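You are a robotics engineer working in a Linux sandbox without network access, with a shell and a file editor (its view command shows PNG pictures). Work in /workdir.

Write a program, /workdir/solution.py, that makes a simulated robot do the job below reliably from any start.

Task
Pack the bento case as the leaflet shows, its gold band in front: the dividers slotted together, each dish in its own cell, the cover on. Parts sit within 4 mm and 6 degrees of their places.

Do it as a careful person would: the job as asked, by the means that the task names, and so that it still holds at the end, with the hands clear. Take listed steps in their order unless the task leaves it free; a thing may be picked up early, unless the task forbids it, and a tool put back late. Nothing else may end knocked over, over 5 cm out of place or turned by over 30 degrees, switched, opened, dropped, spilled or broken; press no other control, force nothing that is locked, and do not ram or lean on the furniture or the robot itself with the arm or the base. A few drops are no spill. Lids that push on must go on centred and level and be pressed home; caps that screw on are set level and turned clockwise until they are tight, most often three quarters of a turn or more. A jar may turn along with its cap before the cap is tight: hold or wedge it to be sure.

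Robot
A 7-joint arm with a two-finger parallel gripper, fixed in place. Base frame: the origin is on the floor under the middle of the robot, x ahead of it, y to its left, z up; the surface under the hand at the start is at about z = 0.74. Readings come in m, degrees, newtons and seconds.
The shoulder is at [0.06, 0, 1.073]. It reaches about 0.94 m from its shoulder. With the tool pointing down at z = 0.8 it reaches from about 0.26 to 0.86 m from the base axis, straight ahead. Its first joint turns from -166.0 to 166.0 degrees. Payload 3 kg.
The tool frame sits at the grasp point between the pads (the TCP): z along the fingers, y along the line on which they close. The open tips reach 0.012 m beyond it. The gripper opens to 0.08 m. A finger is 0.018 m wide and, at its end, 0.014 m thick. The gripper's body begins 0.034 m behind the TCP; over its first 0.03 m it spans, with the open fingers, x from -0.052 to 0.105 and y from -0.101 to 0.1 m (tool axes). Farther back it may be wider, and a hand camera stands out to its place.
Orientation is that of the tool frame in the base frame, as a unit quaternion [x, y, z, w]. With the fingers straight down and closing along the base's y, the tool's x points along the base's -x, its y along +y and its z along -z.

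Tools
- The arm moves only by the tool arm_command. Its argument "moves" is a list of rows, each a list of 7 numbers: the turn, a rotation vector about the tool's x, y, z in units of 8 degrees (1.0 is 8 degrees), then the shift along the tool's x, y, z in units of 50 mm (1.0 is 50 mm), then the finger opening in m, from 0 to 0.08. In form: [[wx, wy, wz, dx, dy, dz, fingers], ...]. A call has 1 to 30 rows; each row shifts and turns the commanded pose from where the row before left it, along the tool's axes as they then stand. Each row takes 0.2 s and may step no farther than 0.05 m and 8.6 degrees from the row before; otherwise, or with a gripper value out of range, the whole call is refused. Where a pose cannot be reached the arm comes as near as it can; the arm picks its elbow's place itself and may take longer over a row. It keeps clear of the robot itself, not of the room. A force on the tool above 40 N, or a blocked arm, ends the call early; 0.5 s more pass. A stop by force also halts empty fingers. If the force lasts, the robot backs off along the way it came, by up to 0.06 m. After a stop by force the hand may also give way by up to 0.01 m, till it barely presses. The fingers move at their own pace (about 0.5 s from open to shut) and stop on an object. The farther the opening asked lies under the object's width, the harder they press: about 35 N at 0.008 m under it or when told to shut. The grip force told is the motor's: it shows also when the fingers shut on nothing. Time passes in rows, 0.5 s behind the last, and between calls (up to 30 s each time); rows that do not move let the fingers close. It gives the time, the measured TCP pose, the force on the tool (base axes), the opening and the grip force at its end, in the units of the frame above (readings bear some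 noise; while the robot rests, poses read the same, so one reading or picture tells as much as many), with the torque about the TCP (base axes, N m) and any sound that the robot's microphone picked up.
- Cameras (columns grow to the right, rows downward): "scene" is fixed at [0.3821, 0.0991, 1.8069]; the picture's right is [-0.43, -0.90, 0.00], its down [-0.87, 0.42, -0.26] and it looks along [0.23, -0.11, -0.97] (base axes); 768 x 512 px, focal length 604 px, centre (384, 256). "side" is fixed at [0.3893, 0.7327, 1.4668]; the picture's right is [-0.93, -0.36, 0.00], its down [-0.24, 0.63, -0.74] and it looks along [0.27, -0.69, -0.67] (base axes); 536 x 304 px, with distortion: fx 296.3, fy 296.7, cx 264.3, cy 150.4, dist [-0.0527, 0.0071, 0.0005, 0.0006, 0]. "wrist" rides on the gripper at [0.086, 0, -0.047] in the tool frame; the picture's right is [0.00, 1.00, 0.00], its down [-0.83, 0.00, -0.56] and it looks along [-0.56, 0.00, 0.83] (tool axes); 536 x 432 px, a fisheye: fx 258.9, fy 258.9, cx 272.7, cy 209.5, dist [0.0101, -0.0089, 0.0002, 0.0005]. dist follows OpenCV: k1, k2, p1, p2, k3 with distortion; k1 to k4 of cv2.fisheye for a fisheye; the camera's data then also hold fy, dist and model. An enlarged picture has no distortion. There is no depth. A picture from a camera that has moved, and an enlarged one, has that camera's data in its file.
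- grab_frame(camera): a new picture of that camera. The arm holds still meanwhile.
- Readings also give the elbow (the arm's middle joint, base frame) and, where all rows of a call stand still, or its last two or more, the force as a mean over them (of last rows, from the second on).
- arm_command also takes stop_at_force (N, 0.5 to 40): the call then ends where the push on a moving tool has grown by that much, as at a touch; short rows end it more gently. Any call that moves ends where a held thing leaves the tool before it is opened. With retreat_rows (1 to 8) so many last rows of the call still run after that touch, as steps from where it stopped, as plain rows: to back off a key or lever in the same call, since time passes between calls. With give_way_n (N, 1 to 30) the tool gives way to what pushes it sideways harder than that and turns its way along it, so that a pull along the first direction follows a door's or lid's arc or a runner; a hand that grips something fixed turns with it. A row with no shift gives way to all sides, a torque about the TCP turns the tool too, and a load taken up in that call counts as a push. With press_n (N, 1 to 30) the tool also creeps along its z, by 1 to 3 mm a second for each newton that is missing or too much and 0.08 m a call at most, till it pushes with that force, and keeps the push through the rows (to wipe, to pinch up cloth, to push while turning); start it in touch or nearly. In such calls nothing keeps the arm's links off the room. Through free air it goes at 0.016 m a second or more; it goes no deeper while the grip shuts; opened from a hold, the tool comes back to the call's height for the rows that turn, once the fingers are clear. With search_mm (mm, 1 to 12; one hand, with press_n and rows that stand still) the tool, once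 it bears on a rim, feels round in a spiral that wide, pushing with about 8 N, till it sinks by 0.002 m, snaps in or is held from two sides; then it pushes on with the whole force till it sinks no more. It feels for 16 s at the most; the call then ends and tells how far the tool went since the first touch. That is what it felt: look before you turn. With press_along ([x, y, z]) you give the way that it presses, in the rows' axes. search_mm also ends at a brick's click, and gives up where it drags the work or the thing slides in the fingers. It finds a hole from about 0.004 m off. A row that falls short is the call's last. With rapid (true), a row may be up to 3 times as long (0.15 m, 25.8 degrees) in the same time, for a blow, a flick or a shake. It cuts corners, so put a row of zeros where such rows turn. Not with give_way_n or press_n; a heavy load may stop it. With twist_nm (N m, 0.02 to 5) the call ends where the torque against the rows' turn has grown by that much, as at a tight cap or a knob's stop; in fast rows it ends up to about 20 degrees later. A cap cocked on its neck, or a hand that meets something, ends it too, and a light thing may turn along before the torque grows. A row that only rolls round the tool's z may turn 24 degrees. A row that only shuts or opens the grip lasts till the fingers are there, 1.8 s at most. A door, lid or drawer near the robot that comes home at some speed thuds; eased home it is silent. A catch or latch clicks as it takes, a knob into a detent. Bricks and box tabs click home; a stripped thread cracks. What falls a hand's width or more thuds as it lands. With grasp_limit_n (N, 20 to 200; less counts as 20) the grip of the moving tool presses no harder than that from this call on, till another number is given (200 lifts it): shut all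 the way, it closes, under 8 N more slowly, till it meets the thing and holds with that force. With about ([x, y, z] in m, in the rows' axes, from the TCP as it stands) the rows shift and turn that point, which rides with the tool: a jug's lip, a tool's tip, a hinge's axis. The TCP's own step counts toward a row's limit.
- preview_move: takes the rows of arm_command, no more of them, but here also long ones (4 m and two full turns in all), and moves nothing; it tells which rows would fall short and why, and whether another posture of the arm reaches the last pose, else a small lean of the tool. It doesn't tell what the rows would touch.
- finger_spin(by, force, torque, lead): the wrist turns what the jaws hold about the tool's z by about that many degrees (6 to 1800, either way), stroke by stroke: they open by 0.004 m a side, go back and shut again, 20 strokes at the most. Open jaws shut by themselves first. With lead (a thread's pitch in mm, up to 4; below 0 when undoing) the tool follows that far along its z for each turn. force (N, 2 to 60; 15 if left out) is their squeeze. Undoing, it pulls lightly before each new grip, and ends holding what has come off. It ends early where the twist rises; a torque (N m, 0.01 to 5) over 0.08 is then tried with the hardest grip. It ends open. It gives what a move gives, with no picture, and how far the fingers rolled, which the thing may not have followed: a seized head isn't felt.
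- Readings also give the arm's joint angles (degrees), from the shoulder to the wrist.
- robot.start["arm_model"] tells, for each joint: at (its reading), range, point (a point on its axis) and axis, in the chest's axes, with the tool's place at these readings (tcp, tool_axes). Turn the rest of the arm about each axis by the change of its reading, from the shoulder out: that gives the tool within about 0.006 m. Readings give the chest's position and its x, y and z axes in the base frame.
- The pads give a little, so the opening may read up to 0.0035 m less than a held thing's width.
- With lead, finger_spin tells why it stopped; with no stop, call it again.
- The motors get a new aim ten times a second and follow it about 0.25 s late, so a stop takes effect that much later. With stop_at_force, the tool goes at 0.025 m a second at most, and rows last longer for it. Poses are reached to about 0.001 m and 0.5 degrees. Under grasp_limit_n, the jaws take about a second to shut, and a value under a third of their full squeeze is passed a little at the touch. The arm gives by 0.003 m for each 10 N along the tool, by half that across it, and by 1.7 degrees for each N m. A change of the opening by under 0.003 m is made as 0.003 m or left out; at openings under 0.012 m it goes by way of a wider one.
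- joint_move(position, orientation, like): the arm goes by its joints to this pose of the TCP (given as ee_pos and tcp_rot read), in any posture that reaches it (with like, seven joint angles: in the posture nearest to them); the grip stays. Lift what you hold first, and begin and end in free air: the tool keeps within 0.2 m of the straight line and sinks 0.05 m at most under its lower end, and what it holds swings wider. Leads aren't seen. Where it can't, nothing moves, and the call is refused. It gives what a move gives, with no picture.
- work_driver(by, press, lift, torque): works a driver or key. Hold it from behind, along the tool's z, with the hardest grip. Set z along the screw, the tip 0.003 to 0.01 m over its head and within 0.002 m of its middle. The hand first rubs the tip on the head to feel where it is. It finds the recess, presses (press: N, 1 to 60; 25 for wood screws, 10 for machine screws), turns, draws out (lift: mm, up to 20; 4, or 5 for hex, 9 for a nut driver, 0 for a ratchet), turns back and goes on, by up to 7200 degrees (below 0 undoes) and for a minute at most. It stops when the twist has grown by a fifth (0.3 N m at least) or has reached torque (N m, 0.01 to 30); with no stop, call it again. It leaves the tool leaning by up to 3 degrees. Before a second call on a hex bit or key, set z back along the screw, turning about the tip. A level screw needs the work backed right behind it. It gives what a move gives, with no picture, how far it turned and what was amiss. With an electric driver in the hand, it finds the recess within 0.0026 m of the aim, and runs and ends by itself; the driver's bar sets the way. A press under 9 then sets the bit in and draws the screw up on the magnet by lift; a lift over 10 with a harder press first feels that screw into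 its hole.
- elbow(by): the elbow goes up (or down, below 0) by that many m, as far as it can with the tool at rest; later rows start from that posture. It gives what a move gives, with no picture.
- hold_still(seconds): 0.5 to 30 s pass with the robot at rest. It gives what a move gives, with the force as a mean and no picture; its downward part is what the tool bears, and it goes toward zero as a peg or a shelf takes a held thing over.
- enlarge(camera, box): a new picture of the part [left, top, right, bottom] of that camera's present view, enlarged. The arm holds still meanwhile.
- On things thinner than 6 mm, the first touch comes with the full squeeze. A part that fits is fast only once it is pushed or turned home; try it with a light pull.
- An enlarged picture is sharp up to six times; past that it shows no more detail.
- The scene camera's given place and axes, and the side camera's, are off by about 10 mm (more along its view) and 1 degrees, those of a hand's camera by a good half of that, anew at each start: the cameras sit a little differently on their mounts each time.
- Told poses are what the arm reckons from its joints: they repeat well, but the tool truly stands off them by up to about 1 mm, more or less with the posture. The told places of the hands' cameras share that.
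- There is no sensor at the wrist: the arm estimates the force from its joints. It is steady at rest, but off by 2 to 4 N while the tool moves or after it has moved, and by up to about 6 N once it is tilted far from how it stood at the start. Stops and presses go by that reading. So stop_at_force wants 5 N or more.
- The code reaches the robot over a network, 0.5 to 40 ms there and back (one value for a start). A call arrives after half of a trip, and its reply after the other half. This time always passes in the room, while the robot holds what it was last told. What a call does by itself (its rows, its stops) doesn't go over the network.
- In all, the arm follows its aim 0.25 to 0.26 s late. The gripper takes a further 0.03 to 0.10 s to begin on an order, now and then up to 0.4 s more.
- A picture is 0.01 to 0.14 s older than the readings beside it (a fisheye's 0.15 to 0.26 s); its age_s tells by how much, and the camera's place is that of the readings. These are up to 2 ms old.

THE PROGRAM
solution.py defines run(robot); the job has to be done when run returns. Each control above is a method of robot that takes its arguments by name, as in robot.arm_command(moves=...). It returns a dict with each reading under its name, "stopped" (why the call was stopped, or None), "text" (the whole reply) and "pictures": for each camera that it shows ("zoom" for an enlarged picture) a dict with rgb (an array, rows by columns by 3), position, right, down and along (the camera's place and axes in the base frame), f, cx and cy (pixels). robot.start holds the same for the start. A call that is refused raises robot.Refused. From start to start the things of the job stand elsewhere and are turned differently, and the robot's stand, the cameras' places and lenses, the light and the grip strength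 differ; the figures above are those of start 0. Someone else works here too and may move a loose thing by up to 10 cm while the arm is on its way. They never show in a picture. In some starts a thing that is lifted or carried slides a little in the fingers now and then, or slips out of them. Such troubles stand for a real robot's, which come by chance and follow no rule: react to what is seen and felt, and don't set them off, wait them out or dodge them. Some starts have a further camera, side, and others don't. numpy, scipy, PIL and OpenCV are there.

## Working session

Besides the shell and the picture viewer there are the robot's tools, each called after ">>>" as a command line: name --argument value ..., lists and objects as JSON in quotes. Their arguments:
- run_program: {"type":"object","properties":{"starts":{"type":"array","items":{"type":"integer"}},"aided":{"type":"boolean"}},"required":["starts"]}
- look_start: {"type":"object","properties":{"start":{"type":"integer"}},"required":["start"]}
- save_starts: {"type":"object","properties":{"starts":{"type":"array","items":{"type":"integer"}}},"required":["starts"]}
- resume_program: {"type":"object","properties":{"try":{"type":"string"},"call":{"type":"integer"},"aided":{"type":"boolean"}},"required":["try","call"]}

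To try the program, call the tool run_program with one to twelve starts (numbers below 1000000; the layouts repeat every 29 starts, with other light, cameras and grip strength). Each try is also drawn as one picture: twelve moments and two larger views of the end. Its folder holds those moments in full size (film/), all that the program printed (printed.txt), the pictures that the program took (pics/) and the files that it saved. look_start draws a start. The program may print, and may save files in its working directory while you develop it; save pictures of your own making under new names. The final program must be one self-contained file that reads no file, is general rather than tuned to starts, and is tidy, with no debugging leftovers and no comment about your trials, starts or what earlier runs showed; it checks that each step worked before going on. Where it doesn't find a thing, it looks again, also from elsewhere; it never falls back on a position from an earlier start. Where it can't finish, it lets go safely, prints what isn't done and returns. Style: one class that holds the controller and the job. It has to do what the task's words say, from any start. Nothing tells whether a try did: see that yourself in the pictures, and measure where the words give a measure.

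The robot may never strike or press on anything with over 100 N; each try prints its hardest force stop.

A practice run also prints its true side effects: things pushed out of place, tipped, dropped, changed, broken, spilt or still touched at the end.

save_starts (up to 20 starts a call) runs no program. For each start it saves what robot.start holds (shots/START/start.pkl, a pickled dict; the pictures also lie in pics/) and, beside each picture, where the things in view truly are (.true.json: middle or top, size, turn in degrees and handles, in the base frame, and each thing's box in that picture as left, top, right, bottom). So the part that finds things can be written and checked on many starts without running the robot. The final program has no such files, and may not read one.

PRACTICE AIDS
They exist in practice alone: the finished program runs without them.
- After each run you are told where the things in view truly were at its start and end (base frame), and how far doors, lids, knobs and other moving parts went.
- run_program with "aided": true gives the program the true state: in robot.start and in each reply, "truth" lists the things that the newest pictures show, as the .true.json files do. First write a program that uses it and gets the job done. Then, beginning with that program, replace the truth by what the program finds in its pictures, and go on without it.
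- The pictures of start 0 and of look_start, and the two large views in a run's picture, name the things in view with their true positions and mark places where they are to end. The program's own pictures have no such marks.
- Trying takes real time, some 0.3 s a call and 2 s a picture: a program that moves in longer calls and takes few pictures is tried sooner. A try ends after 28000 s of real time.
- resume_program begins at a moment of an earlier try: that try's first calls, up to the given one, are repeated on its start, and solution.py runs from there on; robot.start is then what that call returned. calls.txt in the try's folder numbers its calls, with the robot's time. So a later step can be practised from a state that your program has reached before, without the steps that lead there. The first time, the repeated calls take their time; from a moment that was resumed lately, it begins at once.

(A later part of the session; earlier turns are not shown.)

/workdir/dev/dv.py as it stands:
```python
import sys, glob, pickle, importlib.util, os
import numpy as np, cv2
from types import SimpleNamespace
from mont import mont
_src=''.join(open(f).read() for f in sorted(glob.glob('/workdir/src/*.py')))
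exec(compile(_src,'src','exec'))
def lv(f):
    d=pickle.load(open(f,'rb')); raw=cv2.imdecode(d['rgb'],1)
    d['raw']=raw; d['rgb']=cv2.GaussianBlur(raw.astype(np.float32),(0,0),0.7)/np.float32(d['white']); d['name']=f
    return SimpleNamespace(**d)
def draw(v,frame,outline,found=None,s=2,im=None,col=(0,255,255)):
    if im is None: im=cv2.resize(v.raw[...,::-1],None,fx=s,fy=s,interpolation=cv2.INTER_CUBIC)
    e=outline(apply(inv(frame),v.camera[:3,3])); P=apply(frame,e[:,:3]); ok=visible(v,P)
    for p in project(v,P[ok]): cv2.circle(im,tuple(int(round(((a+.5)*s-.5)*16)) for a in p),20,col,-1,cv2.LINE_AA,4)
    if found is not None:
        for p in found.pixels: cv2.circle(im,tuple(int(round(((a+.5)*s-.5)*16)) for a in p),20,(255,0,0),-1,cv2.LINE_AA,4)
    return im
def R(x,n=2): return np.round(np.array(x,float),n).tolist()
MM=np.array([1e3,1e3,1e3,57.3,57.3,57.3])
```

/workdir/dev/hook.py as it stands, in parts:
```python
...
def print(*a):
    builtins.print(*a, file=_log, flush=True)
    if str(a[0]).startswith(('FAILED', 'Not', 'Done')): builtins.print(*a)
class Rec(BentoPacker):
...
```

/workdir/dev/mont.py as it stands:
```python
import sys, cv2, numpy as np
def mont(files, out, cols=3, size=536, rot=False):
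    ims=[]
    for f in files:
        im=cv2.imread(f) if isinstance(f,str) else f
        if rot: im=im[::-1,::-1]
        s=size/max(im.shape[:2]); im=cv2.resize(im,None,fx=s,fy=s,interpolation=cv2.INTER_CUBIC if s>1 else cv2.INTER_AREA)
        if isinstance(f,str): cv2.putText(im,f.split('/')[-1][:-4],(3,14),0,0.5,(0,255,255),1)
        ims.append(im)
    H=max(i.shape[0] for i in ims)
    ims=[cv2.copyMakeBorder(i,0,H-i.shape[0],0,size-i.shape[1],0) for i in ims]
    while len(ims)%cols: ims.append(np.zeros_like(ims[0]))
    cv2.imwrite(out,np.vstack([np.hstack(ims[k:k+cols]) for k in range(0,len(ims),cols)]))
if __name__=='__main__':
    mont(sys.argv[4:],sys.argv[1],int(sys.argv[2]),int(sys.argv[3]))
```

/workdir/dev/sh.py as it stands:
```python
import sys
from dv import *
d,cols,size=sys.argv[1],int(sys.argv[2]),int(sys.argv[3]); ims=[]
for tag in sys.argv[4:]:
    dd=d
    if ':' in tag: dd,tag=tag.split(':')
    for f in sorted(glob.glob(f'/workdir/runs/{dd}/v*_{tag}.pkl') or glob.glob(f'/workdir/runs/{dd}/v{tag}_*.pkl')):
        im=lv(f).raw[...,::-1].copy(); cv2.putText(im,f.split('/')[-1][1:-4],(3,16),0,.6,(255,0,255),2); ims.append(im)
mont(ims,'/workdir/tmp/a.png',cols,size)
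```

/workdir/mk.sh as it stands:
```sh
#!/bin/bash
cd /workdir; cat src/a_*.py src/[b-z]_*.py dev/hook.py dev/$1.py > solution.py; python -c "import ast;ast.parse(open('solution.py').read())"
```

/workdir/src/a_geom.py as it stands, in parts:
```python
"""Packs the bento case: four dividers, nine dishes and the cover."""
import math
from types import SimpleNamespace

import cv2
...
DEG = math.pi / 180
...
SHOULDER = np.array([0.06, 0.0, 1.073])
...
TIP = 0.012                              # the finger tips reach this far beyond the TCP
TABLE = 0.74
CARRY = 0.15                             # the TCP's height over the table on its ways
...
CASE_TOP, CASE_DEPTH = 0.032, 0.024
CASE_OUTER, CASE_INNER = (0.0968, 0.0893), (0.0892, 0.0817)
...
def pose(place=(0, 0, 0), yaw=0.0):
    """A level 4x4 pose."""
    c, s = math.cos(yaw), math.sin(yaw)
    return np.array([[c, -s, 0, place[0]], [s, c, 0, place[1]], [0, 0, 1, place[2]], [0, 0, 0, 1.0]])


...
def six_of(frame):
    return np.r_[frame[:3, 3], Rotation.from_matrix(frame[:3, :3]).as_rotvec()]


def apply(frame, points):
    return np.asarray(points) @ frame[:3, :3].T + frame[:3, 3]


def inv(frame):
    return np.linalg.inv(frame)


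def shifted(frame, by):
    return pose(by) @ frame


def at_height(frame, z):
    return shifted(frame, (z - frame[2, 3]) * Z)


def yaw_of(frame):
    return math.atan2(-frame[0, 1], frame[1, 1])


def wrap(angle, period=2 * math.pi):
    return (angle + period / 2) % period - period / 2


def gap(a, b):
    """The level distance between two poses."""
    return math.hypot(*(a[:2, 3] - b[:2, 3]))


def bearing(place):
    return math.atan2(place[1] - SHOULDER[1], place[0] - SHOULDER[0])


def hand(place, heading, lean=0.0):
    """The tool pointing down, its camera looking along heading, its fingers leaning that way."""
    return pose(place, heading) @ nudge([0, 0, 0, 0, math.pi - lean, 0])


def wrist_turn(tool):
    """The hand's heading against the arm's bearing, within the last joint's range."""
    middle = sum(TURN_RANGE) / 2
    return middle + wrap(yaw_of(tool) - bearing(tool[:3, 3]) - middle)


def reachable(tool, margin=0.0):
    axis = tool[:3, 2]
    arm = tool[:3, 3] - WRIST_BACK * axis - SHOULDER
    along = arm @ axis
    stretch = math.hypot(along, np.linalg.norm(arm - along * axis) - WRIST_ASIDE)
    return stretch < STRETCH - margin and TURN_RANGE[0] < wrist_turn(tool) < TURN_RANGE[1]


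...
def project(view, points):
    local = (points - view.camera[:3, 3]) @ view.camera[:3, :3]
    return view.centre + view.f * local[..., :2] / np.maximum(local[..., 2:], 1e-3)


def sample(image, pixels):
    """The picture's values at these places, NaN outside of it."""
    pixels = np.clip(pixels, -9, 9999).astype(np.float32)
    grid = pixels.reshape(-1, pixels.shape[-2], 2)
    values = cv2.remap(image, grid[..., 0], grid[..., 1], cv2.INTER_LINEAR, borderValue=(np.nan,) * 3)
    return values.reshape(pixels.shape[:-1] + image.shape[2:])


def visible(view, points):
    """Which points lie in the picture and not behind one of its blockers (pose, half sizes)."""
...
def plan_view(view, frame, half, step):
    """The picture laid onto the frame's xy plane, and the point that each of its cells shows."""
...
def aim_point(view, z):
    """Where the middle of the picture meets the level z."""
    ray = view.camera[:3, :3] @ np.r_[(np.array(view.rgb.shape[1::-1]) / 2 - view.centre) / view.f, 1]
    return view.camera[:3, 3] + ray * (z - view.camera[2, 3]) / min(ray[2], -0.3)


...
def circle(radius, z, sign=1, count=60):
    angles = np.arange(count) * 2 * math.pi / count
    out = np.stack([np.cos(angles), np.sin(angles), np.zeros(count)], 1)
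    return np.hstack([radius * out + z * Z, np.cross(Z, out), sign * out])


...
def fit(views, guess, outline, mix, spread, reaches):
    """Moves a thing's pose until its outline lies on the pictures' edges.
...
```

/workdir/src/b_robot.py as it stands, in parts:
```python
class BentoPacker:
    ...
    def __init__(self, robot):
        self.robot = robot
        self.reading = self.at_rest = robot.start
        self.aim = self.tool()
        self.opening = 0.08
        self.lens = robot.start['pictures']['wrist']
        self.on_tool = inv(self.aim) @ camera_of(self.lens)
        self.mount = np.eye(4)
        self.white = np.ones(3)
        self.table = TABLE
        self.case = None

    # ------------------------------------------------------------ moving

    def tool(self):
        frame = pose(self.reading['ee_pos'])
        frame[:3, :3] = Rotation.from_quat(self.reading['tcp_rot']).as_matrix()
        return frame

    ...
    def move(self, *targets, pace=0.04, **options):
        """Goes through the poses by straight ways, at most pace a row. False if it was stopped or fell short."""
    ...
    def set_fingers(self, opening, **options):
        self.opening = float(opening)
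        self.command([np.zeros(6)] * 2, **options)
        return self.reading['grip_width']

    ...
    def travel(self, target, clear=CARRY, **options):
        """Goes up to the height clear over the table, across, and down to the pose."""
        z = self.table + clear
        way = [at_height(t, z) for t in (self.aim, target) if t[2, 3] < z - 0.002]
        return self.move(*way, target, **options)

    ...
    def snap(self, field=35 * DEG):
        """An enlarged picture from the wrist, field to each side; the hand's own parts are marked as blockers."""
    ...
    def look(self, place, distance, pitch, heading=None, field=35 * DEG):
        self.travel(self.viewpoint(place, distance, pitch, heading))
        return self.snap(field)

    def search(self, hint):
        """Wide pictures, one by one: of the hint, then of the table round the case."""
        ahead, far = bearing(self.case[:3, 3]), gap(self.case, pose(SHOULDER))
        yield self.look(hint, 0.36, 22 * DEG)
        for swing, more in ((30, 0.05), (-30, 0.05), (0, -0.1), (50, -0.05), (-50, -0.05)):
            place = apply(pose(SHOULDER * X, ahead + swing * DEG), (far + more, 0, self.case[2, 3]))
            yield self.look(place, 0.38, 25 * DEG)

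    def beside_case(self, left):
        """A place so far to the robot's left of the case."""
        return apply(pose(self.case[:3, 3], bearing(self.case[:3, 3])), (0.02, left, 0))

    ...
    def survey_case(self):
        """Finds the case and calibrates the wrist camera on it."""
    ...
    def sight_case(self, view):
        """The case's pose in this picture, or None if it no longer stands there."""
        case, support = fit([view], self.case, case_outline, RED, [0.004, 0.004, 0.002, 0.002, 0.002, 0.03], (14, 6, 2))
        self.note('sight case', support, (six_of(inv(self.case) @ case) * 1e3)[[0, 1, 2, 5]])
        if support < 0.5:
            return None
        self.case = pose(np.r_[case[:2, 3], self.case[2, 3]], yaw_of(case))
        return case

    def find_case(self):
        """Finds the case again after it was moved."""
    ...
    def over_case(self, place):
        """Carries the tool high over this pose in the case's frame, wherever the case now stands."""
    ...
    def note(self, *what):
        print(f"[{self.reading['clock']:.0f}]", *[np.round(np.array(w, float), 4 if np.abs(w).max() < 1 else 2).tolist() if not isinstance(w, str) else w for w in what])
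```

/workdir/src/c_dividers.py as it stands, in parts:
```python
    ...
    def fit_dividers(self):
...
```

```bash
cd /workdir && cat > src/a_parts2.py <<'E'


# ---------------------------------------------------------------- the dishes

# A dish's frame lies in the middle of its rim.
DISH_RADIUS, DISH_BORE = 0.0232, 0.0206
RIM_ON_TRAY, RIM_IN_CASE = 0.041, 0.048
CELL = (0.06067, 0.05583)

# For each dish: its cell (column, row) on the leaflet, its rim's and its food's colour, and the
# food's pattern as {repeats in a turn: bright (+) or dark (-) along the dish's x}.
DISHES = {
    'blue omelette': ((-1, 1), (49, 55, 75), (124, 103, 46), {2: -1, 4: -1}),
    'yellow black bean': ((0, 1), (126, 105, 54), (28, 25, 21), {8: 1}),
    'green radish': ((1, 1), (60, 77, 61), (147, 112, 119), {2: 1}),
    'teal carrot': ((-1, 0), (48, 70, 67), (115, 60, 23), {3: 1}),
    'purple knotweed': ((0, 0), (78, 62, 91), (96, 103, 73), {6: 1}),
    'white pork': ((1, 0), (114, 112, 109), (85, 62, 43), {2: 1, 4: -1}),
    'pink soy bean': ((-1, -1), (123, 93, 97), (51, 72, 31), {8: 1}),
    'brown rice': ((0, -1), (86, 64, 52), (142, 139, 135), {}),
    'orange plum': ((1, -1), (113, 74, 47), (75, 28, 27), {3: 1}),
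}


def rings(view, dish, radii):
    """The picture's colours on circles about the dish's middle, as radii by angles by colours."""
    points = np.array([circle(radius, 0, count=72)[:, :3] for radius in radii])
    return sample(view.rgb, project(view, apply(dish, points)))


def name_dish(view, dish):
    """The dish that has these colours, whatever the brightness, and how much they differ."""
    seen = np.r_[np.median(rings(view, dish, [0.0219])[0], 0), rings(view, dish, np.arange(4, 16) * 1e-3).mean((0, 1))]
    differences = {name: np.std(np.log((seen + 4) / (np.r_[rim, food] + 4))) for name, (_, rim, food, _) in DISHES.items()}
    name = min(differences, key=differences.get)
    return name, np.nan_to_num(differences[name], nan=9)


def fit_dish(view, guess, reach):
    """Fits the rim's inner edge, at most reach (m) from the guess; gives the name and the pose, or None."""
    scale = view.f / np.linalg.norm(guess[:3, 3] - view.camera[:3, 3])
    dish, support = fit([view], guess, lambda eye: circle(DISH_BORE, 0, -1), (1, 1, 1), [reach] * 2 + [1e-5] * 4,
                        (reach * scale, reach * scale / 2, 2))
    name, difference = name_dish(view, dish)
    return (name, dish) if support > 0.5 and difference < 0.18 else None


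def spot_rims(view, z, centre=None, half=0.3):
    """Places at the level z that are darker inside the radius of a dish's rim than on it, the clearest first."""
    step = 0.0012 if half > 0.1 else 0.0006
    rgb, points = plan_view(view, pose(aim_point(view, z) if centre is None else np.r_[centre[:2], z]), half, step)
    slope = np.nan_to_num(np.gradient(cv2.GaussianBlur(np.log(rgb.sum(-1) + 20), (0, 0), 0.8), step))
    slope /= np.hypot(*slope) + 15
    offsets = np.mgrid[-45:46, -45:46] * step
    radius = np.hypot(*offsets) + 1e-9
    ring = np.exp(-((radius - DISH_BORE) / 0.0008) ** 2)
    score = sum(cv2.filter2D(np.float32(s), -1, np.float32(ring * o / radius / ring.sum())) for s, o in zip(slope, offsets))
    peaks = (score == maximum_filter(score, 15)) & (score > 0.25)
    return [pose(place) for place in points[peaks][np.argsort(-score[peaks])]]


def pattern_yaw(view, name, dish):
    """The yaw that the food's pattern shows, the nearest to the dish's present one among equal turns."""
    pattern = DISHES[name][3]
    if not pattern:
        return yaw_of(dish)
    shade = rings(view, shifted(dish, 0.002 * Z), np.arange(10, 19) * 1e-3).sum((0, 2))
    waves = np.fft.fft(shade)
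    turn = 0.0
    for repeats, sign in pattern.items():
        turn += wrap(-np.angle(sign * waves[repeats]) / repeats - turn, 2 * math.pi / repeats)
    return yaw_of(dish) + turn
E
cd dev; cat > t8.py <<'E'
from dv import *
import time
from collections import defaultdict
Y_=defaultdict(list); miss=0; n=0
for f in sorted(glob.glob('/workdir/runs/010_start*/v*_tray.pkl')+glob.glob('/workdir/runs/010_start*/v*_dish_*.pkl')+glob.glob('/workdir/runs/010_start*/v*_sweep*.pkl')+glob.glob('/workdir/runs/010_start*/v00[34]_cal.pkl')):
    v=lv(f); t0=time.time()
    if 'cal' in f: v.white=1
    C=spot_rims(v,.781); got=[g for g in (fit_dish(v,c,.002) for c in C) if g]
    T={t['name'][:-5]:pose((t['centre'][0],t['centre'][1],.781),t['yaw']*DEG) for t in v.truth if 'dish' in t['name']}
    vis=[k for k in T if visible(v,apply(T[k],circle(.025,0)[:,:3])).all()]
    bad=[(k,R(d[:2,3],3),R(name_dish(v,d)[1])) for k,d in got if k not in T or gap(d,T[k])>(.03 if 'cal' in f else .005)]
    ms=[k for k in vis if k not in dict(got)]; n+=len(vis); miss+=len(ms)
    if bad or (ms and 'cal' not in f): print(f[14:],len(C),len(got),'bad',bad,'miss',ms,R(time.time()-t0))
    for k,d in got:
        if k in T and gap(d,T[k])<.005 and 'sweep' not in f and 'cal' not in f: Y_[k].append(wrap(pattern_yaw(v,k,pose(d[:3,3],yaw_of(T[k])+.2))-yaw_of(T[k]))/DEG)
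print(n,miss)
for k in Y_: print(k,R(np.mean(Y_[k]),1),R(np.std(Y_[k]),1),R(np.abs(Y_[k]).max(),1))
E
python t8.py | cut -c1-220
```

```text
010_start0/v003_cal.pkl 121 6 bad [('purple knotweed', [0.758, 0.127], 0.18), ('purple knotweed', [0.712, -0.263], 0.15), ('purple knotweed', [0.899, 0.15], 0.17), ('purple knotweed', [0.909, 0.081], 0.17), ('purple knot
010_start0/v004_cal.pkl 109 1 bad [('white pork', [0.682, -0.24], 0.16)] miss ['brown rice'] 1.24
010_start0/v009_sweep0.pkl 122 14 bad [('white pork', [0.746, -0.227], 0.14), ('white pork', [0.745, -0.184], 0.16), ('purple knotweed', [0.571, -0.346], 0.18), ('purple knotweed', [0.727, -0.243], 0.16), ('brown rice', 
010_start0/v014_sweep1.pkl 71 2 bad [('purple knotweed', [0.869, 0.183], 0.17), ('purple knotweed', [0.883, 0.133], 0.17)] miss [] 0.84
010_start11/v003_cal.pkl 114 4 bad [('purple knotweed', [0.64, 0.627], 0.18)] miss [] 1.28
010_start11/v004_cal.pkl 88 3 bad [('purple knotweed', [0.693, 0.738], 0.17)] miss [] 1.03
010_start11/v009_sweep0.pkl 120 12 bad [('white pork', [0.645, 0.341], 0.15), ('purple knotweed', [0.742, 0.424], 0.16), ('purple knotweed', [0.554, 0.289], 0.18)] miss [] 1.31
010_start11/v010_tray.pkl 98 11 bad [('purple knotweed', [0.807, 0.239], 0.17), ('purple knotweed', [0.765, 0.445], 0.15)] miss [] 1.11
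010_start11/v014_sweep1.pkl 79 3 bad [('white pork', [0.345, 0.681], 0.17), ('purple knotweed', [0.342, 0.754], 0.17), ('purple knotweed', [0.344, 0.557], 0.18)] miss [] 0.85
010_start15/v003_cal.pkl 140 11 bad [('orange plum', [0.712, -0.079], 0.12), ('brown rice', [0.842, -0.147], 0.15), ('purple knotweed', [0.75, -0.232], 0.18), ('purple knotweed', [0.84, -0.176], 0.16), ('purple knotweed'
010_start15/v009_sweep0.pkl 131 14 bad [('white pork', [0.732, -0.386], 0.17), ('brown rice', [0.842, -0.157], 0.17), ('purple knotweed', [0.884, -0.12], 0.15), ('purple knotweed', [0.528, -0.321], 0.18), ('purple knotwe
010_start15/v014_sweep1.pkl 118 5 bad [('purple knotweed', [0.883, 0.137], 0.16), ('purple knotweed', [0.874, 0.147], 0.17), ('purple knotweed', [0.735, 0.267], 0.17), ('purple knotweed', [0.729, 0.149], 0.18), ('purple 
010_start16/v003_cal.pkl 154 12 bad [('brown rice', [0.79, -0.094], 0.16), ('purple knotweed', [0.883, 0.051], 0.18), ('purple knotweed', [0.791, -0.067], 0.16), ('purple knotweed', [0.835, 0.252], 0.18), ('purple knotwe
010_start16/v004_cal.pkl 110 3 bad [('white pork', [0.579, -0.172], 0.14), ('purple knotweed', [0.791, 0.214], 0.18)] miss [] 0.95
010_start16/v009_sweep0.pkl 136 15 bad [('white pork', [0.699, -0.208], 0.11), ('purple knotweed', [0.524, -0.211], 0.15), ('purple knotweed', [0.681, -0.24], 0.17), ('purple knotweed', [0.812, -0.071], 0.17), ('purple k
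010_start16/v010_tray.pkl 93 10 bad [('white pork', [0.665, -0.214], 0.18)] miss [] 0.63
010_start16/v014_sweep1.pkl 102 1 bad [('white pork', [0.782, 0.04], 0.1)] miss [] 0.67
010_start2/v003_cal.pkl 140 6 bad [('brown rice', [0.852, -0.182], 0.16)] miss [] 0.87
010_start2/v009_sweep0.pkl 130 13 bad [('white pork', [0.84, -0.228], 0.17), ('purple knotweed', [0.851, -0.16], 0.16), ('purple knotweed', [0.519, -0.304], 0.17), ('purple knotweed', [0.821, -0.259], 0.15)] miss [] 0.87
010_start2/v011_dish_brown.pkl 2 0 bad [] miss ['brown rice'] 0.09
010_start2/v013_dish_blue.pkl 4 0 bad [] miss ['blue omelette'] 0.1
010_start20/v003_cal.pkl 108 7 bad [('purple knotweed', [0.722, -0.341], 0.16), ('purple knotweed', [0.912, 0.007], 0.17), ('purple knotweed', [0.877, 0.154], 0.15)] miss [] 0.69
010_start20/v004_cal.pkl 119 5 bad [('purple knotweed', [0.883, -0.164], 0.18), ('purple knotweed', [0.9, -0.201], 0.18)] miss [] 0.79
010_start20/v009_sweep0.pkl 112 10 bad [('white pork', [0.626, -0.309], 0.17)] miss [] 0.75
010_start20/v014_sweep1.pkl 96 2 bad [('purple knotweed', [0.921, -0.028], 0.17), ('purple knotweed', [0.87, 0.101], 0.16)] miss [] 0.76
010_start23/v003_cal.pkl 98 6 bad [('purple knotweed', [0.709, 0.72], 0.16), ('purple knotweed', [0.583, 0.731], 0.18), ('purple knotweed', [0.75, 0.537], 0.16)] miss [] 0.69
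010_start23/v009_sweep0.pkl 89 10 bad [('purple knotweed', [0.704, 0.122], 0.18)] miss [] 0.59
010_start23/v011_dish_yellow.pkl 3 0 bad [] miss ['yellow black bean'] 0.09
010_start23/v012_dish_teal.pkl 3 0 bad [] miss ['teal carrot'] 0.1
010_start23/v013_dish_blue.pkl 3 0 bad [] miss ['blue omelette'] 0.09
010_start23/v014_sweep1.pkl 58 1 bad [('white pork', [0.323, 0.673], 0.17)] miss [] 0.4
010_start8/v003_cal.pkl 107 5 bad [('purple knotweed', [0.895, 0.18], 0.17), ('purple knotweed', [0.917, 0.064], 0.18), ('purple knotweed', [0.712, -0.234], 0.16)] miss [] 0.7
010_start8/v004_cal.pkl 92 5 bad [('purple knotweed', [0.897, -0.098], 0.14), ('purple knotweed', [0.881, -0.127], 0.17), ('purple knotweed', [0.85, -0.097], 0.16), ('purple knotweed', [0.868, 0.134], 0.18)] miss [] 0.63
010_start8/v009_sweep0.pkl 120 12 bad [('white pork', [0.63, -0.283], 0.17), ('purple knotweed', [0.701, -0.27], 0.16), ('brown rice', [0.852, -0.139], 0.16)] miss [] 0.8
010_start8/v010_tray.pkl 83 10 bad [('white pork', [0.628, -0.408], 0.13)] miss [] 0.57
200 8
yellow black bean 0.7 1.5 2.6
brown rice 11.5 0.0 11.5
blue omelette 0.6 0.4 1.0
pink soy bean 0.7 0.3 1.3
green radish -3.3 4.2 8.8
orange plum 0.3 0.5 0.9
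white pork 90.4 0.7 91.8
teal carrot -0.4 0.4 1.1
purple knotweed 14.5 15.3 41.2
```

```bash
cd /workdir && sed -i 's/{2: 1, 4: -1}),/{2: -1, 4: -1}),/; s/np.arange(10, 19) \* 1e-3/np.arange(13, 20) * 1e-3/' src/a_parts2.py && sed -i 's/return \[pose(place) for place in points\[peaks\]\[np.argsort(-score\[peaks\])\]\]/spot_rims.s = -np.sort(-score[peaks]); return [pose(place) for place in points[peaks][np.argsort(-score[peaks])]]/' src/a_parts2.py && cd dev && cat > t8.py <<'E'
from dv import *
from collections import defaultdict
Y_=defaultdict(list); G=[];B=[]
for f in sorted(glob.glob('/workdir/runs/010_start*/v*_tray.pkl')+glob.glob('/workdir/runs/010_start*/v*_sweep*.pkl')+glob.glob('/workdir/runs/010_start*/v00[3467]_cal.pkl')):
    v=lv(f)
    C=spot_rims(v,.781); S=spot_rims.s
    T={t['name'][:-5]:pose((t['centre'][0],t['centre'][1],.781),t['yaw']*DEG) for t in v.truth if 'dish' in t['name']}
    for c,s in list(zip(C,S))[:40]:
        scale=v.f/np.linalg.norm(c[:3,3]-v.camera[:3,3]); reach=.002
        d,sup=fit([v],c,lambda e:circle(DISH_BORE,0,-1),(1,1,1),[reach]*2+[1e-5]*4,(reach*scale,reach*scale/2,2))
        k,df=name_dish(v,d)
        ob=np.degrees(np.arctan2(gap(d,v.camera),v.camera[2,3]-.781))
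        if k in T and gap(d,T[k])<(.03 if 'cal' in f else .005):
            G.append((s,sup,df,ob,k,f[14:]))
            if 'cal' not in f: Y_[k].append(wrap(pattern_yaw(v,k,pose(d[:3,3],yaw_of(T[k])+.2))-yaw_of(T[k]))/DEG)
        elif df<.2 and sup>.5: B.append((s,sup,df,ob,k,f[14:]))
print(len(G),len(B))
for g in sorted(G)[:14]: print('G',R(g[:4]),*g[4:])
for g in sorted(B)[-8:]: print('B',R(g[:4]),*g[4:])
print(np.percentile([g[1:3] for g in G],[0,2,10,50,90,98,100],axis=0).T.round(2))
for k in Y_: print(k,R(np.mean(Y_[k]),1),R(np.std(Y_[k]),1),R(np.abs(Y_[k]).max(),1))
E
python t8.py | cut -c1-220
```

```text
192 52
G [0.37, 0.45, 0.22, 40.35] purple knotweed 010_start0/v003_cal.pkl
G [0.37, 0.82, 0.02, 58.08] brown rice 010_start2/v004_cal.pkl
G [0.43, 0.9, 0.03, 57.38] brown rice 010_start15/v004_cal.pkl
G [0.46, 0.63, 0.03, 37.21] purple knotweed 010_start23/v003_cal.pkl
G [0.47, 0.73, 0.04, 40.87] brown rice 010_start23/v003_cal.pkl
G [0.47, 0.73, 0.08, 18.47] purple knotweed 010_start23/v009_sweep0.pkl
G [0.47, 0.83, 0.07, 25.58] purple knotweed 010_start20/v009_sweep0.pkl
G [0.48, 0.3, 0.27, 36.9] purple knotweed 010_start0/v006_cal.pkl
G [0.51, 0.75, 0.07, 39.63] teal carrot 010_start23/v009_sweep0.pkl
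G [0.51, 0.25, 0.25, 30.22] purple knotweed 010_start16/v003_cal.pkl
G [0.53, 0.67, 0.09, 57.55] brown rice 010_start11/v004_cal.pkl
G [0.53, 0.27, 0.28, 35.06] purple knotweed 010_start0/v003_cal.pkl
G [0.54, 0.83, 0.02, 35.01] brown rice 010_start20/v009_sweep0.pkl
G [0.55, 0.75, 0.05, 37.07] purple knotweed 010_start2/v003_cal.pkl
B [0.55, 0.67, 0.17, 40.66] white pork 010_start15/v009_sweep0.pkl
B [0.56, 0.58, 0.14, 50.39] white pork 010_start16/v004_cal.pkl
B [0.56, 0.6, 0.18, 53.49] white pork 010_start0/v004_cal.pkl
B [0.57, 0.52, 0.19, 54.35] white pork 010_start20/v004_cal.pkl
B [0.58, 0.52, 0.17, 31.28] white pork 010_start11/v014_sweep1.pkl
B [0.59, 0.52, 0.17, 32.03] white pork 010_start23/v014_sweep1.pkl
B [0.63, 0.57, 0.19, 46.43] white pork 010_start20/v003_cal.pkl
B [0.63, 0.58, 0.15, 25.1] white pork 010_start11/v009_sweep0.pkl
[[0.   0.3  0.78 1.   1.   1.   1.  ]
 [0.01 0.01 0.02 0.05 0.1  0.25 0.28]]
yellow black bean 1.9 2.0 5.0
orange plum -0.3 1.3 2.6
pink soy bean 1.0 0.4 1.7
green radish 2.2 5.5 11.1
blue omelette -22.0 50.4 91.0
white pork 0.6 0.8 2.0
brown rice 11.5 0.0 11.5
purple knotweed -0.0 0.5 0.9
teal carrot -1.0 0.8 2.4
```

```bash
cd /workdir && python - <<'E'
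s=open('src/a_parts2.py').read()
s=s.replace("spot_rims.s = -np.sort(-score[peaks]); ","")
a=s.index("def fit_dish"); b=s.index("def pattern_yaw")
s=s[:a]+'''def fit_dish(view, guess):
    """Fits the rim's inner edge near the guess; gives a score (1 is perfect), the dish's name and its pose."""
    millimetre = 0.001 * view.f / np.linalg.norm(guess[:3, 3] - view.camera[:3, 3])
    dish, support = fit([view], guess, lambda eye: circle(DISH_BORE, 0, -1), (1, 1, 1), [0.002] * 2 + [1e-5] * 4,
                        (1 + millimetre, 2))
    name, difference = name_dish(view, dish)
    return support - 2.5 * difference, name, dish


def spot_dishes(view, centre, half):
    """The dishes, by name, whose rims lie at the centre's level and within half of it."""
    step = 0.001
    rgb, points = plan_view(view, pose(centre), half + DISH_RADIUS, step)
    slope = np.nan_to_num(np.gradient(cv2.GaussianBlur(np.log(rgb.sum(-1) + 20), (0, 0), 0.8), step))
    slope /= np.hypot(*slope) + 15
    offsets = np.mgrid[-24:25, -24:25] * step
    radius = np.hypot(*offsets) + 1e-9
    ring = np.exp(-((radius - DISH_BORE) / 0.0008) ** 2)
    score = sum(cv2.filter2D(np.float32(s), -1, np.float32(ring * o / radius / ring.sum())) for s, o in zip(slope, offsets))
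    peaks = (score == maximum_filter(score, 7)) & (score > 0.3)
    fits = [fit_dish(view, pose(place)) for place in points[peaks][np.argsort(-score[peaks])[:40]]]
    return {name: dish for quality, name, dish in sorted(fits, key=lambda f: f[0]) if quality > 0.42}


'''+s[b:]
s=s.replace("np.arange(13, 20) * 1e-3","np.arange(6, 20) * 1e-3")
open('src/a_parts2.py','w').write(s)
E
cd dev && cat > t8.py <<'E'
from dv import *
from collections import defaultdict
Y_=defaultdict(list); n=0
for f in sorted(glob.glob('/workdir/runs/010_start*/v*_tray.pkl')+glob.glob('/workdir/runs/010_start*/v*_sweep*.pkl')+glob.glob('/workdir/runs/010_start*/v*_cover*.pkl')):
    v=lv(f)
    D=spot_dishes(v,aim_point(v,.781),.3)
    T={t['name'][:-5]:pose((t['centre'][0],t['centre'][1],.781),t['yaw']*DEG) for t in v.truth if 'dish' in t['name']}
    vis=[k for k in T if visible(v,apply(T[k],circle(.025,0)[:,:3])).all()]; n+=len(vis)
    bad=[k for k in D if k not in T or gap(D[k],T[k])>.005]; ms=[k for k in vis if k not in D]
    if bad or ms: print(f[14:],bad,ms)
    for k,d in D.items():
        if k not in bad and 'tray' in f: Y_[k].append(wrap(pattern_yaw(v,k,pose(d[:3,3],yaw_of(T[k])+.2))-yaw_of(T[k]))/DEG)
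print(n)
for k in Y_: print(k,R(Y_[k],0))
E
python t8.py | cut -c1-220
```

```text
144
yellow black bean [1.0, 2.0, 2.0, 2.0, 3.0, 5.0, 3.0, 1.0]
teal carrot [-0.0, -1.0, -0.0, -1.0, 0.0, -0.0, 1.0, 0.0]
purple knotweed [-0.0, -1.0, 0.0, -1.0, 0.0, -0.0, 0.0, 0.0]
orange plum [-1.0, -2.0, -1.0, -0.0, 1.0, 0.0, -0.0, -0.0]
green radish [-17.0, -13.0, -13.0, -12.0, -4.0, -1.0, -10.0, -2.0]
brown rice [11.0, 11.0, 11.0, 11.0, 11.0, 11.0, 11.0, 11.0]
white pork [1.0, 1.0, -1.0, 1.0, -1.0, 0.0, 2.0, -0.0]
pink soy bean [1.0, 0.0, 1.0, 0.0, 1.0, 1.0, 1.0, 1.0]
blue omelette [0.0, -0.0, 1.0, -0.0, 0.0, 1.0, 1.0, 0.0]
```

```bash
cd /workdir && python - <<'E'
s=open('src/a_parts2.py').read()
s=s.replace("""    return yaw_of(dish) + turn
""","""    return yaw_of(dish) + (turn if abs(turn) > PATTERN_SLACK.get(name, 0) else 0)
""")
s=s.replace("""{3: 1}),
}
""","""{3: 1}),
}
PATTERN_SLACK = {'green radish': 20 * DEG, 'yellow black bean': 6 * DEG}   # these patterns tell no finer
""")
open('src/a_parts2.py','w').write(s)
s=open('src/b_robot.py').read()
s=s.replace("        self.case = None\n","        self.case = None\n        self.dishes = {}\n",1)
s=s.replace("""        case, support = fit([view], self.case,""","""        view.blockers += [(shifted(dish, -0.0175 * Z), (0.022, 0.022, 0.0225)) for dish in self.dishes.values()]
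        case, support = fit([view], self.case,""")
s=s.replace('''    def beside_case(self, left):''','''    def row(self):
        """The case's pose, turned by half if need be so that its y points away from the robot."""
        away = bearing(self.case[:3, 3]) - math.pi / 2
        return pose(self.case[:3, 3], away + wrap(yaw_of(self.case) - away, math.pi / 2))

    def beside_case(self, left):''')
open('src/b_robot.py','w').write(s)
E
cat > src/d_dishes.py <<'E'
    # ------------------------------------------------------------ the dishes

    def cell(self, name):
        """The dish's place in the case's frame."""
        return pose(np.r_[np.multiply(DISHES[name][0], CELL), RIM_IN_CASE - CASE_TOP])

    def in_case(self, place):
        return (np.abs(apply(inv(self.case), place)[:2]) < CASE_INNER).all()

    def see_dishes(self, view, centre, half):
        """Notes where the dishes in this part of the picture stand; gives their names."""
        seen = []
        for level in (RIM_ON_TRAY, RIM_IN_CASE):
            for name, dish in spot_dishes(view, np.r_[centre[:2], self.table + level], half).items():
                if self.in_case(dish[:3, 3]) == (level == RIM_IN_CASE):
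                    self.dishes[name] = pose(dish[:3, 3], yaw_of(self.dishes.get(name, self.row())))
                    seen.append(name)
        return seen

    def survey_dishes(self):
        """Finds the dishes, and the turn that they have in common."""
        turns = []
        for view in self.search(self.beside_case(-0.27)):
            turns += [pattern_yaw(view, name, self.dishes[name]) - yaw_of(self.row())
                      for name in self.see_dishes(view, aim_point(view, self.table), 0.3) if min(DISHES[name][3], default=9) < 4]
            if len(self.dishes) == len(DISHES):
                break
        yaw = yaw_of(self.row()) + np.median(wrap(np.array(turns or [0.0])))
        self.dishes = {name: pose(dish[:3, 3], yaw) for name, dish in self.dishes.items()}
        self.note('dishes', len(self.dishes), yaw / DEG)

    def find_dish(self, name):
        """Finds a dish again that is not where it was."""
        hint = self.dishes[name][:3, 3] if name in self.dishes else self.beside_case(-0.27)
        if not any(name in self.see_dishes(view, aim_point(view, self.table), 0.3) for view in self.search(hint)):
            raise RuntimeError(f'the {name} dish is not to be seen')

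    def sight_dish(self, name):
        """Measures the dish from above; False if it is no longer near its noted place."""
        view, before = self.snap(42 * DEG), self.dishes[name]
        if self.in_case(before[:3, 3]) and self.sight_case(view) is None:
            self.find_case()
            return False
        if name not in self.see_dishes(view, before[:3, 3], 0.09):
            return False
        self.dishes[name] = pose(self.dishes[name][:3, 3], pattern_yaw(view, name, self.dishes[name]))
        self.note('sight', name, (six_of(inv(before) @ self.dishes[name]) * [1e3, 1e3, 1, 1, 1, 57.3])[[0, 1, 5]])
        return gap(before, self.dishes[name]) < 0.015

    def dish_grip(self, name):
        """The best grip in the dish's frame, and that frame; the fingers stand in the cell's corners when it is put in."""
        dish, goal = self.dishes[name], self.case @ self.cell(name)
        others = np.array([other[:2, 3] for key, other in self.dishes.items() if key != name] + [(9, 9)])
        repeats, corner, options = min(DISHES[name][3], default=12), math.atan2(*CELL), []
        for turn, heading, lean in product(range(repeats), (corner, -corner, math.pi - corner, corner - math.pi), range(-24, 13, 3)):
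            turned, grip = dish @ pose(yaw=2 * math.pi * turn / repeats), hand(abs(lean) * 1e-4 * Z, heading, lean * DEG)
            take, put = turned @ grip, goal @ grip
            if all(reachable(tool, 0.003) and reachable(at_height(tool, self.table + CARRY)) for tool in (take, put)):
                room = np.linalg.norm(apply(take, FINGER_OUTLINE)[:, None, :2] - others, axis=-1).min() - DISH_RADIUS
                body = apply(inv(self.row()) @ take, HAND_OUTLINE)
                toward_leaflet = np.minimum(body[:, 1] - 0.16, 0.27 - np.abs(body[:, 0])).max()
                cost = (0.5 * (turn > 0) + abs(lean) / 10 + abs(wrist_turn(take)) / 6
                        + 1000 * max(0, 0.005 - room) + 100 * max(0, toward_leaflet))
                options.append((cost, grip, turned))
        if not options:
            raise RuntimeError(f'the {name} dish is out of reach')
        return min(options, key=lambda option: option[0])[1:]

    def take_dish(self, name):
        """Takes the dish by its sides; gives its pose in the hand, or None if that failed."""
        grip, dish = self.dish_grip(name)
        self.note('grip', name, wrist_turn(dish @ grip) / DEG, math.asin(grip[2, 0]) / DEG, wrap(yaw_of(dish) - yaw_of(self.dishes[name])) / DEG)
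        self.opening = 0.056
        self.travel(shifted(dish @ grip, 0.024 * Z))
        if self.move(dish @ grip, pace=0.01, stop_at_force=10):
            if abs(self.set_fingers(0) - 2 * DISH_RADIUS) < 0.005:
                self.dishes[name] = dish
                self.move(shifted(self.aim, 0.03 * Z), pace=0.012)
                return inv(grip)
            self.set_fingers(0.056)
        return None

    def set_down(self, held, place):
        """Lowers the held thing onto its place; False if it comes to bear higher up."""
        self.travel(shifted(place, 0.031 * Z) @ inv(held))
        self.move(shifted(place, -0.003 * Z) @ inv(held), pace=0.005, stop_at_force=10)
        proud = (self.tool() @ held)[2, 3] - place[2, 3]
        self.note('set down', proud * 1e3, self.reading['grip_width'])
        return proud < 0.008

    def put_dish(self, name, held):
        """Puts the held dish into its cell, or back where it stood if it does not go in."""
        origin = self.dishes.pop(name)
        self.over_case(self.cell(name) @ inv(held))
        place = self.case @ self.cell(name)
        if not self.set_down(held, place):
            place = origin
            self.set_down(held, place)
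        self.set_fingers(0.056)
        self.move(shifted(self.aim, 0.025 * Z), pace=0.015)
        self.dishes[name] = place

    def dish_in_place(self, name):
        off = six_of(inv(self.case @ self.cell(name)) @ self.dishes[name])
        return math.hypot(*off[:2]) < 0.0028 and abs(off[5]) < 4.5 * DEG

    def pack_dish(self, name):
        for _ in range(6):
            if name in self.dishes:
                grip, dish = self.dish_grip(name)
                self.opening = 0.056
                self.travel(at_height(dish @ grip, self.table + CARRY))
            if name not in self.dishes or not self.sight_dish(name):
                self.find_dish(name)
            elif self.dish_in_place(name):
                self.note('PACKED', name, (six_of(inv(self.case @ self.cell(name)) @ self.dishes[name]) * [1e3, 1e3, 1, 1, 1, 57.3])[[0, 1, 5]])
                return
            elif (held := self.take_dish(name)) is not None:
                self.put_dish(name, held)
        raise RuntimeError(f'the {name} dish does not get into its cell')

    def pack_dishes(self):
        self.tag = 'tray'
        self.survey_dishes()
        for name in DISHES:
            self.tag = name.split()[0]
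            self.pack_dish(name)

E
python - <<'E'
s=open('/workdir/src/a_geom.py').read()
s=s.replace("import math\n","import math\nfrom itertools import product\n")
s=s.replace("TABLE = 0.74","""HAND_OUTLINE = np.array([(x, side * y, -0.034) for x, y in ((0.105, 0.03), (0.028, 0.1), (-0.028, 0.1), (-0.052, 0.025))
                         for side in (-1, 1)])
FINGER_OUTLINE = np.array([(x, y, 0) for x in (-0.009, 0, 0.009) for y in (-0.043, -0.03, 0.03, 0.043)])   # open round a dish
TABLE = 0.74""")
open('/workdir/src/a_geom.py','w').write(s)
E
cat > dev/e9.py <<'E'
def run(robot):
    b = Rec(robot)
    b.tag = 'cal'; b.survey_case()
    try: b.fit_dividers(); b.pack_dishes()
    except RuntimeError as e: print('FAILED', e)
    b.opening = .08
    b.tag = 'end'; b.look(b.case[:3, 3], .22, 15 * DEG)
    if b._truth:
        T={t['name']:t for t in b._truth}; C=pose(T['bento case']['centre'],T['bento case']['yaw']*DEG)
        for n in DISHES:
            t=T.get(n+' dish')
            if t: print('TRUE',n,np.round(apply(inv(C@b.cell(n)),t['centre'])*1e3),t['yaw']-T['bento case']['yaw'],t['tilt'])
E
./mk.sh e9
```

```text
(no output)
```

>>> run_program --starts '[25]' --aided true

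```text
start 25: the program ran to its end; ended at 274 s after 174 calls; force stops 0; side effects: none; picture: runs/019_start25/film.png
truly, at the start (base frame, m): bento case middle [0.561, 0.401, 0.756], turned -39.0 degrees; long green divider middle [0.302, 0.717, 0.761], turned 45.0 degrees; short pale divider middle [0.264, 0.755, 0.761], turned 45.0 degrees; long green divider middle [0.321, 0.697, 0.761], turned 45.0 degrees; short pale divider middle [0.283, 0.736, 0.761], turned 45.0 degrees; clear cover middle [0.416, 0.603, 0.79], turned -45.0 degrees; blue omelette dish middle [0.83, 0.18, 0.764], turned -45.0 degrees; yellow black bean dish middle [0.773, 0.343, 0.764], turned -45.0 degrees; green radish dish middle [0.722, 0.183, 0.764], turned -45.0 degrees; teal carrot dish middle [0.882, 0.232, 0.764], turned -45.0 degrees; purple knotweed dish middle [0.667, 0.239, 0.764], turned -45.0 degrees; white pork dish middle [0.828, 0.287, 0.764], turned -45.0 degrees; pink soy bean dish middle [0.777, 0.128, 0.764], turned -45.0 degrees; brown rice dish middle [0.72, 0.291, 0.764], turned -45.0 degrees; orange plum dish middle [0.781, 0.216, 0.764], turned 132.0 degrees
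truly, at the end (base frame, m): bento case middle [0.562, 0.401, 0.756], turned -39.0 degrees; long green divider middle [0.544, 0.379, 0.76], turned 140.0 degrees; short pale divider middle [0.585, 0.382, 0.76], turned 51.0 degrees; long green divider middle [0.58, 0.423, 0.76], turned 140.0 degrees; short pale divider middle [0.538, 0.421, 0.76], turned 51.0 degrees; clear cover middle [0.416, 0.602, 0.79], turned -45.0 degrees; blue omelette dish middle [0.55, 0.484, 0.77], turned -40.0 degrees; yellow black bean dish middle [0.773, 0.343, 0.764], turned -45.0 degrees; green radish dish middle [0.722, 0.183, 0.764], turned -45.0 degrees; teal carrot dish middle [0.882, 0.232, 0.764], turned -45.0 degrees; purple knotweed dish middle [0.667, 0.239, 0.764], turned -45.0 degrees; white pork dish middle [0.828, 0.287, 0.764], turned -45.0 degrees; pink soy bean dish middle [0.777, 0.128, 0.764], turned -45.0 degrees; brown rice dish middle [0.72, 0.291, 0.764], turned -45.0 degrees; orange plum dish middle [0.781, 0.216, 0.764], turned 132.0 degrees; bento leaflet middle [0.756, 0.597, 0.873], turned -46.0 degrees
FAILED the blue omelette dish does not get into its cell
```

```bash
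cd /workdir && cut -c1-130 runs/019_start25/log.txt | grep -v "held"
```

```text
[0] rough case 0.9661 [0.5602, 0.4063, 0.772]
[6] case 0.9962 [1.04, 1.01, 0.95]
[26] calibrated 0.8594 [-3.36, 5.9, 8.02, 0.33, 0.05, 0.85] [0.5604, 0.4005, 0.7719] -39.77
[36] divider [0.3211, 0.6974, 0.7729] -10.0 -0.0
[48] sight case 0.787 [-0.48, -0.16, 0.0, 1.19]
[51] sight case 0.6765 [-0.2512, 0.3687, -0.5754, -0.6393]
[61] PROUD -0.2683
[73] divider [0.3023, 0.7166, 0.7729] -10.0 -0.0
[85] sight case 0.684 [0.86, -0.84, -0.51, 1.43]
[88] sight case 0.8188 [-0.01, 0.23, -1.23, -1.08]
[98] PROUD -0.1931
[111] divider [0.2829, 0.7357, 0.7729] -10.0 0.0
[122] sight case 0.9023 [0.09, 1.07, -0.11, -2.8]
[125] sight case 0.9521 [0.0432, 0.16, -0.8443, 0.2793]
   ~ 135.3 [0.5336, 0.4146, 0.7777] [0.1, -0.6, 0.9] 0.0029 34.1 ['stopped in row 6: the force on the tool changed by as much as w
[135] PROUD 1.82
[147] divider [0.264, 0.7546, 0.7729] -10.0 -0.0
[159] sight case 0.8984 [1.35, 0.26, -0.02, -0.05]
[162] sight case 0.8289 [0.0887, 0.2682, -0.6312, -0.5412]
[172] PROUD -0.1608
[208] dishes 8.0 -39.9
[214] sight blue omelette [0.13, 1.21, -5.44]
[214] grip blue omelette -11.09 -3.0 0.0
[225] sight case 0.7626 [-1.13, 0.24, -0.29, 1.83]
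[229] set down -1.86 0.0461
[234] sight case 0.7917 [-0.1005, -0.4207, -0.3262, 0.2807]
[242] sight case 0.7976 [-0.1984, -0.0157, -0.5315, -0.0675]
[250] sight case 0.7929 [0.1753, 0.3059, -0.2701, -0.3002]
[258] sight case 0.7857 [-0.1195, -0.2946, -0.6235, 0.1593]
[266] sight case 0.7917 [-0.214, 0.1549, -0.3437, -0.3945]
FAILED the blue omelette dish does not get into its cell
TRUE blue omelette [-1.  1. -2.] -1.0 0
TRUE yellow black bean [200.  32.  -8.] -6.0 0
TRUE green radish [ 201. -125.   -8.] -6.0 0
TRUE teal carrot [416.  70.  -8.] -6.0 0
TRUE purple knotweed [184. -60.  -8.] -6.0 0
TRUE white pork [218.  79.  -8.] -6.0 0
TRUE pink soy bean [400. -21.  -8.] -6.0 0
TRUE brown rice [192.  70.  -8.] -6.0 0
TRUE orange plum [226.  50.  -8.] 171.0 0
```

```bash
cd /workdir/dev && ls ../runs/019_start25/*.pkl | xargs -n1 basename | tail -22 | tr '\n' ' '; python sh.py 019_start25 3 520 025 026 031 032 033 034
```

```text
v022_pale.pkl v023_pale.pkl v024_pale.pkl v025_tray.pkl v026_tray.pkl v027_tray.pkl v028_tray.pkl v029_tray.pkl v030_tray.pkl v031_blue.pkl v032_blue.pkl v033_blue.pkl v034_blue.pkl v035_blue.pkl v036_blue.pkl v037_blue.pkl v038_blue.pkl v039_blue.pkl v040_blue.pkl v041_blue.pkl v042_blue.pkl v043_end.pkl 
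```

View /workdir/tmp/a.png

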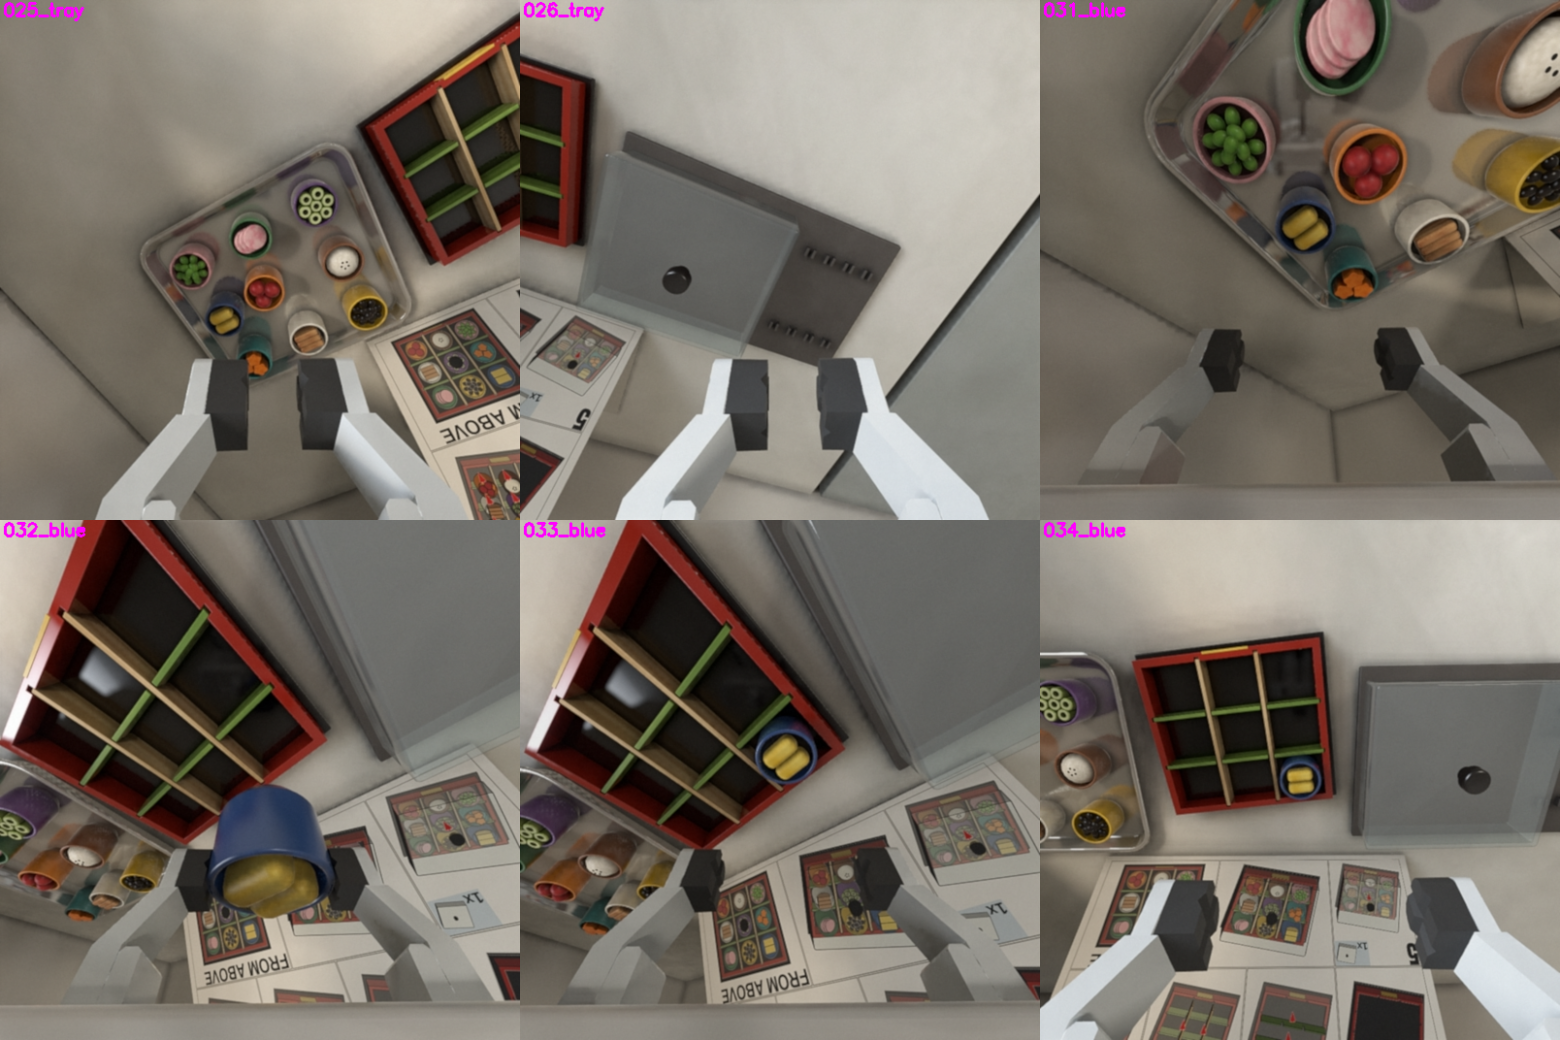

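```bash
cd /workdir && python - <<'E'
s=open('src/b_robot.py').read()
s=s.replace("""        view.blockers += [(shifted(dish, -0.0175 * Z), (0.022, 0.022, 0.0225)) for dish in self.dishes.values()]
        case, support = fit([view], self.case,""","""        cups = [(shifted(dish, -0.0175 * Z), (0.022, 0.022, 0.0225)) for dish in self.dishes.values()]
        view = SimpleNamespace(**{**vars(view), 'blockers': view.blockers + cups})
        case, support = fit([view], self.case,""")
s=s.replace("""        ahead, far = bearing(self.case[:3, 3]), gap(self.case, pose(SHOULDER))
""","""        ahead, far = bearing(self.case[:3, 3]), gap(self.case, pose(SHOULDER))
""")
s=s.replace('''        """A place so far to the robot's left of the case."""
        return apply(pose(self.case[:3, 3], bearing(self.case[:3, 3])), (0.02, left, 0))''','''        """A place so far to the robot's left of the case."""
        return apply(self.row(), (-left, 0.02, 0))''')
open('src/b_robot.py','w').write(s)
s=open('src/d_dishes.py').read()
a=s.index("    def survey_dishes"); b=s.index("    def find_dish")
s=s[:a]+'''    def survey_dishes(self):
        """Finds the tray by its dishes, and the turn that they have in common."""
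        self.opening = 0.08
        self.tray = pose(self.beside_case(-0.27), yaw_of(self.row()))
        for view in self.search(self.tray[:3, 3]):
            seen = self.see_dishes(view, aim_point(view, self.table), 0.3)
            turns = [wrap(pattern_yaw(view, name, self.dishes[name]) - yaw_of(self.tray))
                     for name in seen if min(DISHES[name][3], default=9) < 4 and name not in PATTERN_SLACK]
            if len(turns) > 2:
                self.tray = pose(np.mean([self.dishes[name][:3, 3] for name in seen], 0), yaw_of(self.tray) + np.median(turns))
                break
        self.dishes = {name: pose(dish[:3, 3], yaw_of(self.tray)) for name, dish in self.dishes.items()}
        self.note('dishes', len(self.dishes), yaw_of(self.tray) / DEG)

'''+s[b:]
s=s.replace("self.dishes.get(name, self.row())","self.dishes.get(name, self.tray)")
s=s.replace("hint = self.dishes[name][:3, 3] if name in self.dishes else self.beside_case(-0.27)","hint = self.dishes.get(name, self.tray)[:3, 3]\n        self.opening = 0.08")
open('src/d_dishes.py','w').write(s)
E
./mk.sh e9
```

```text
(no output)
```

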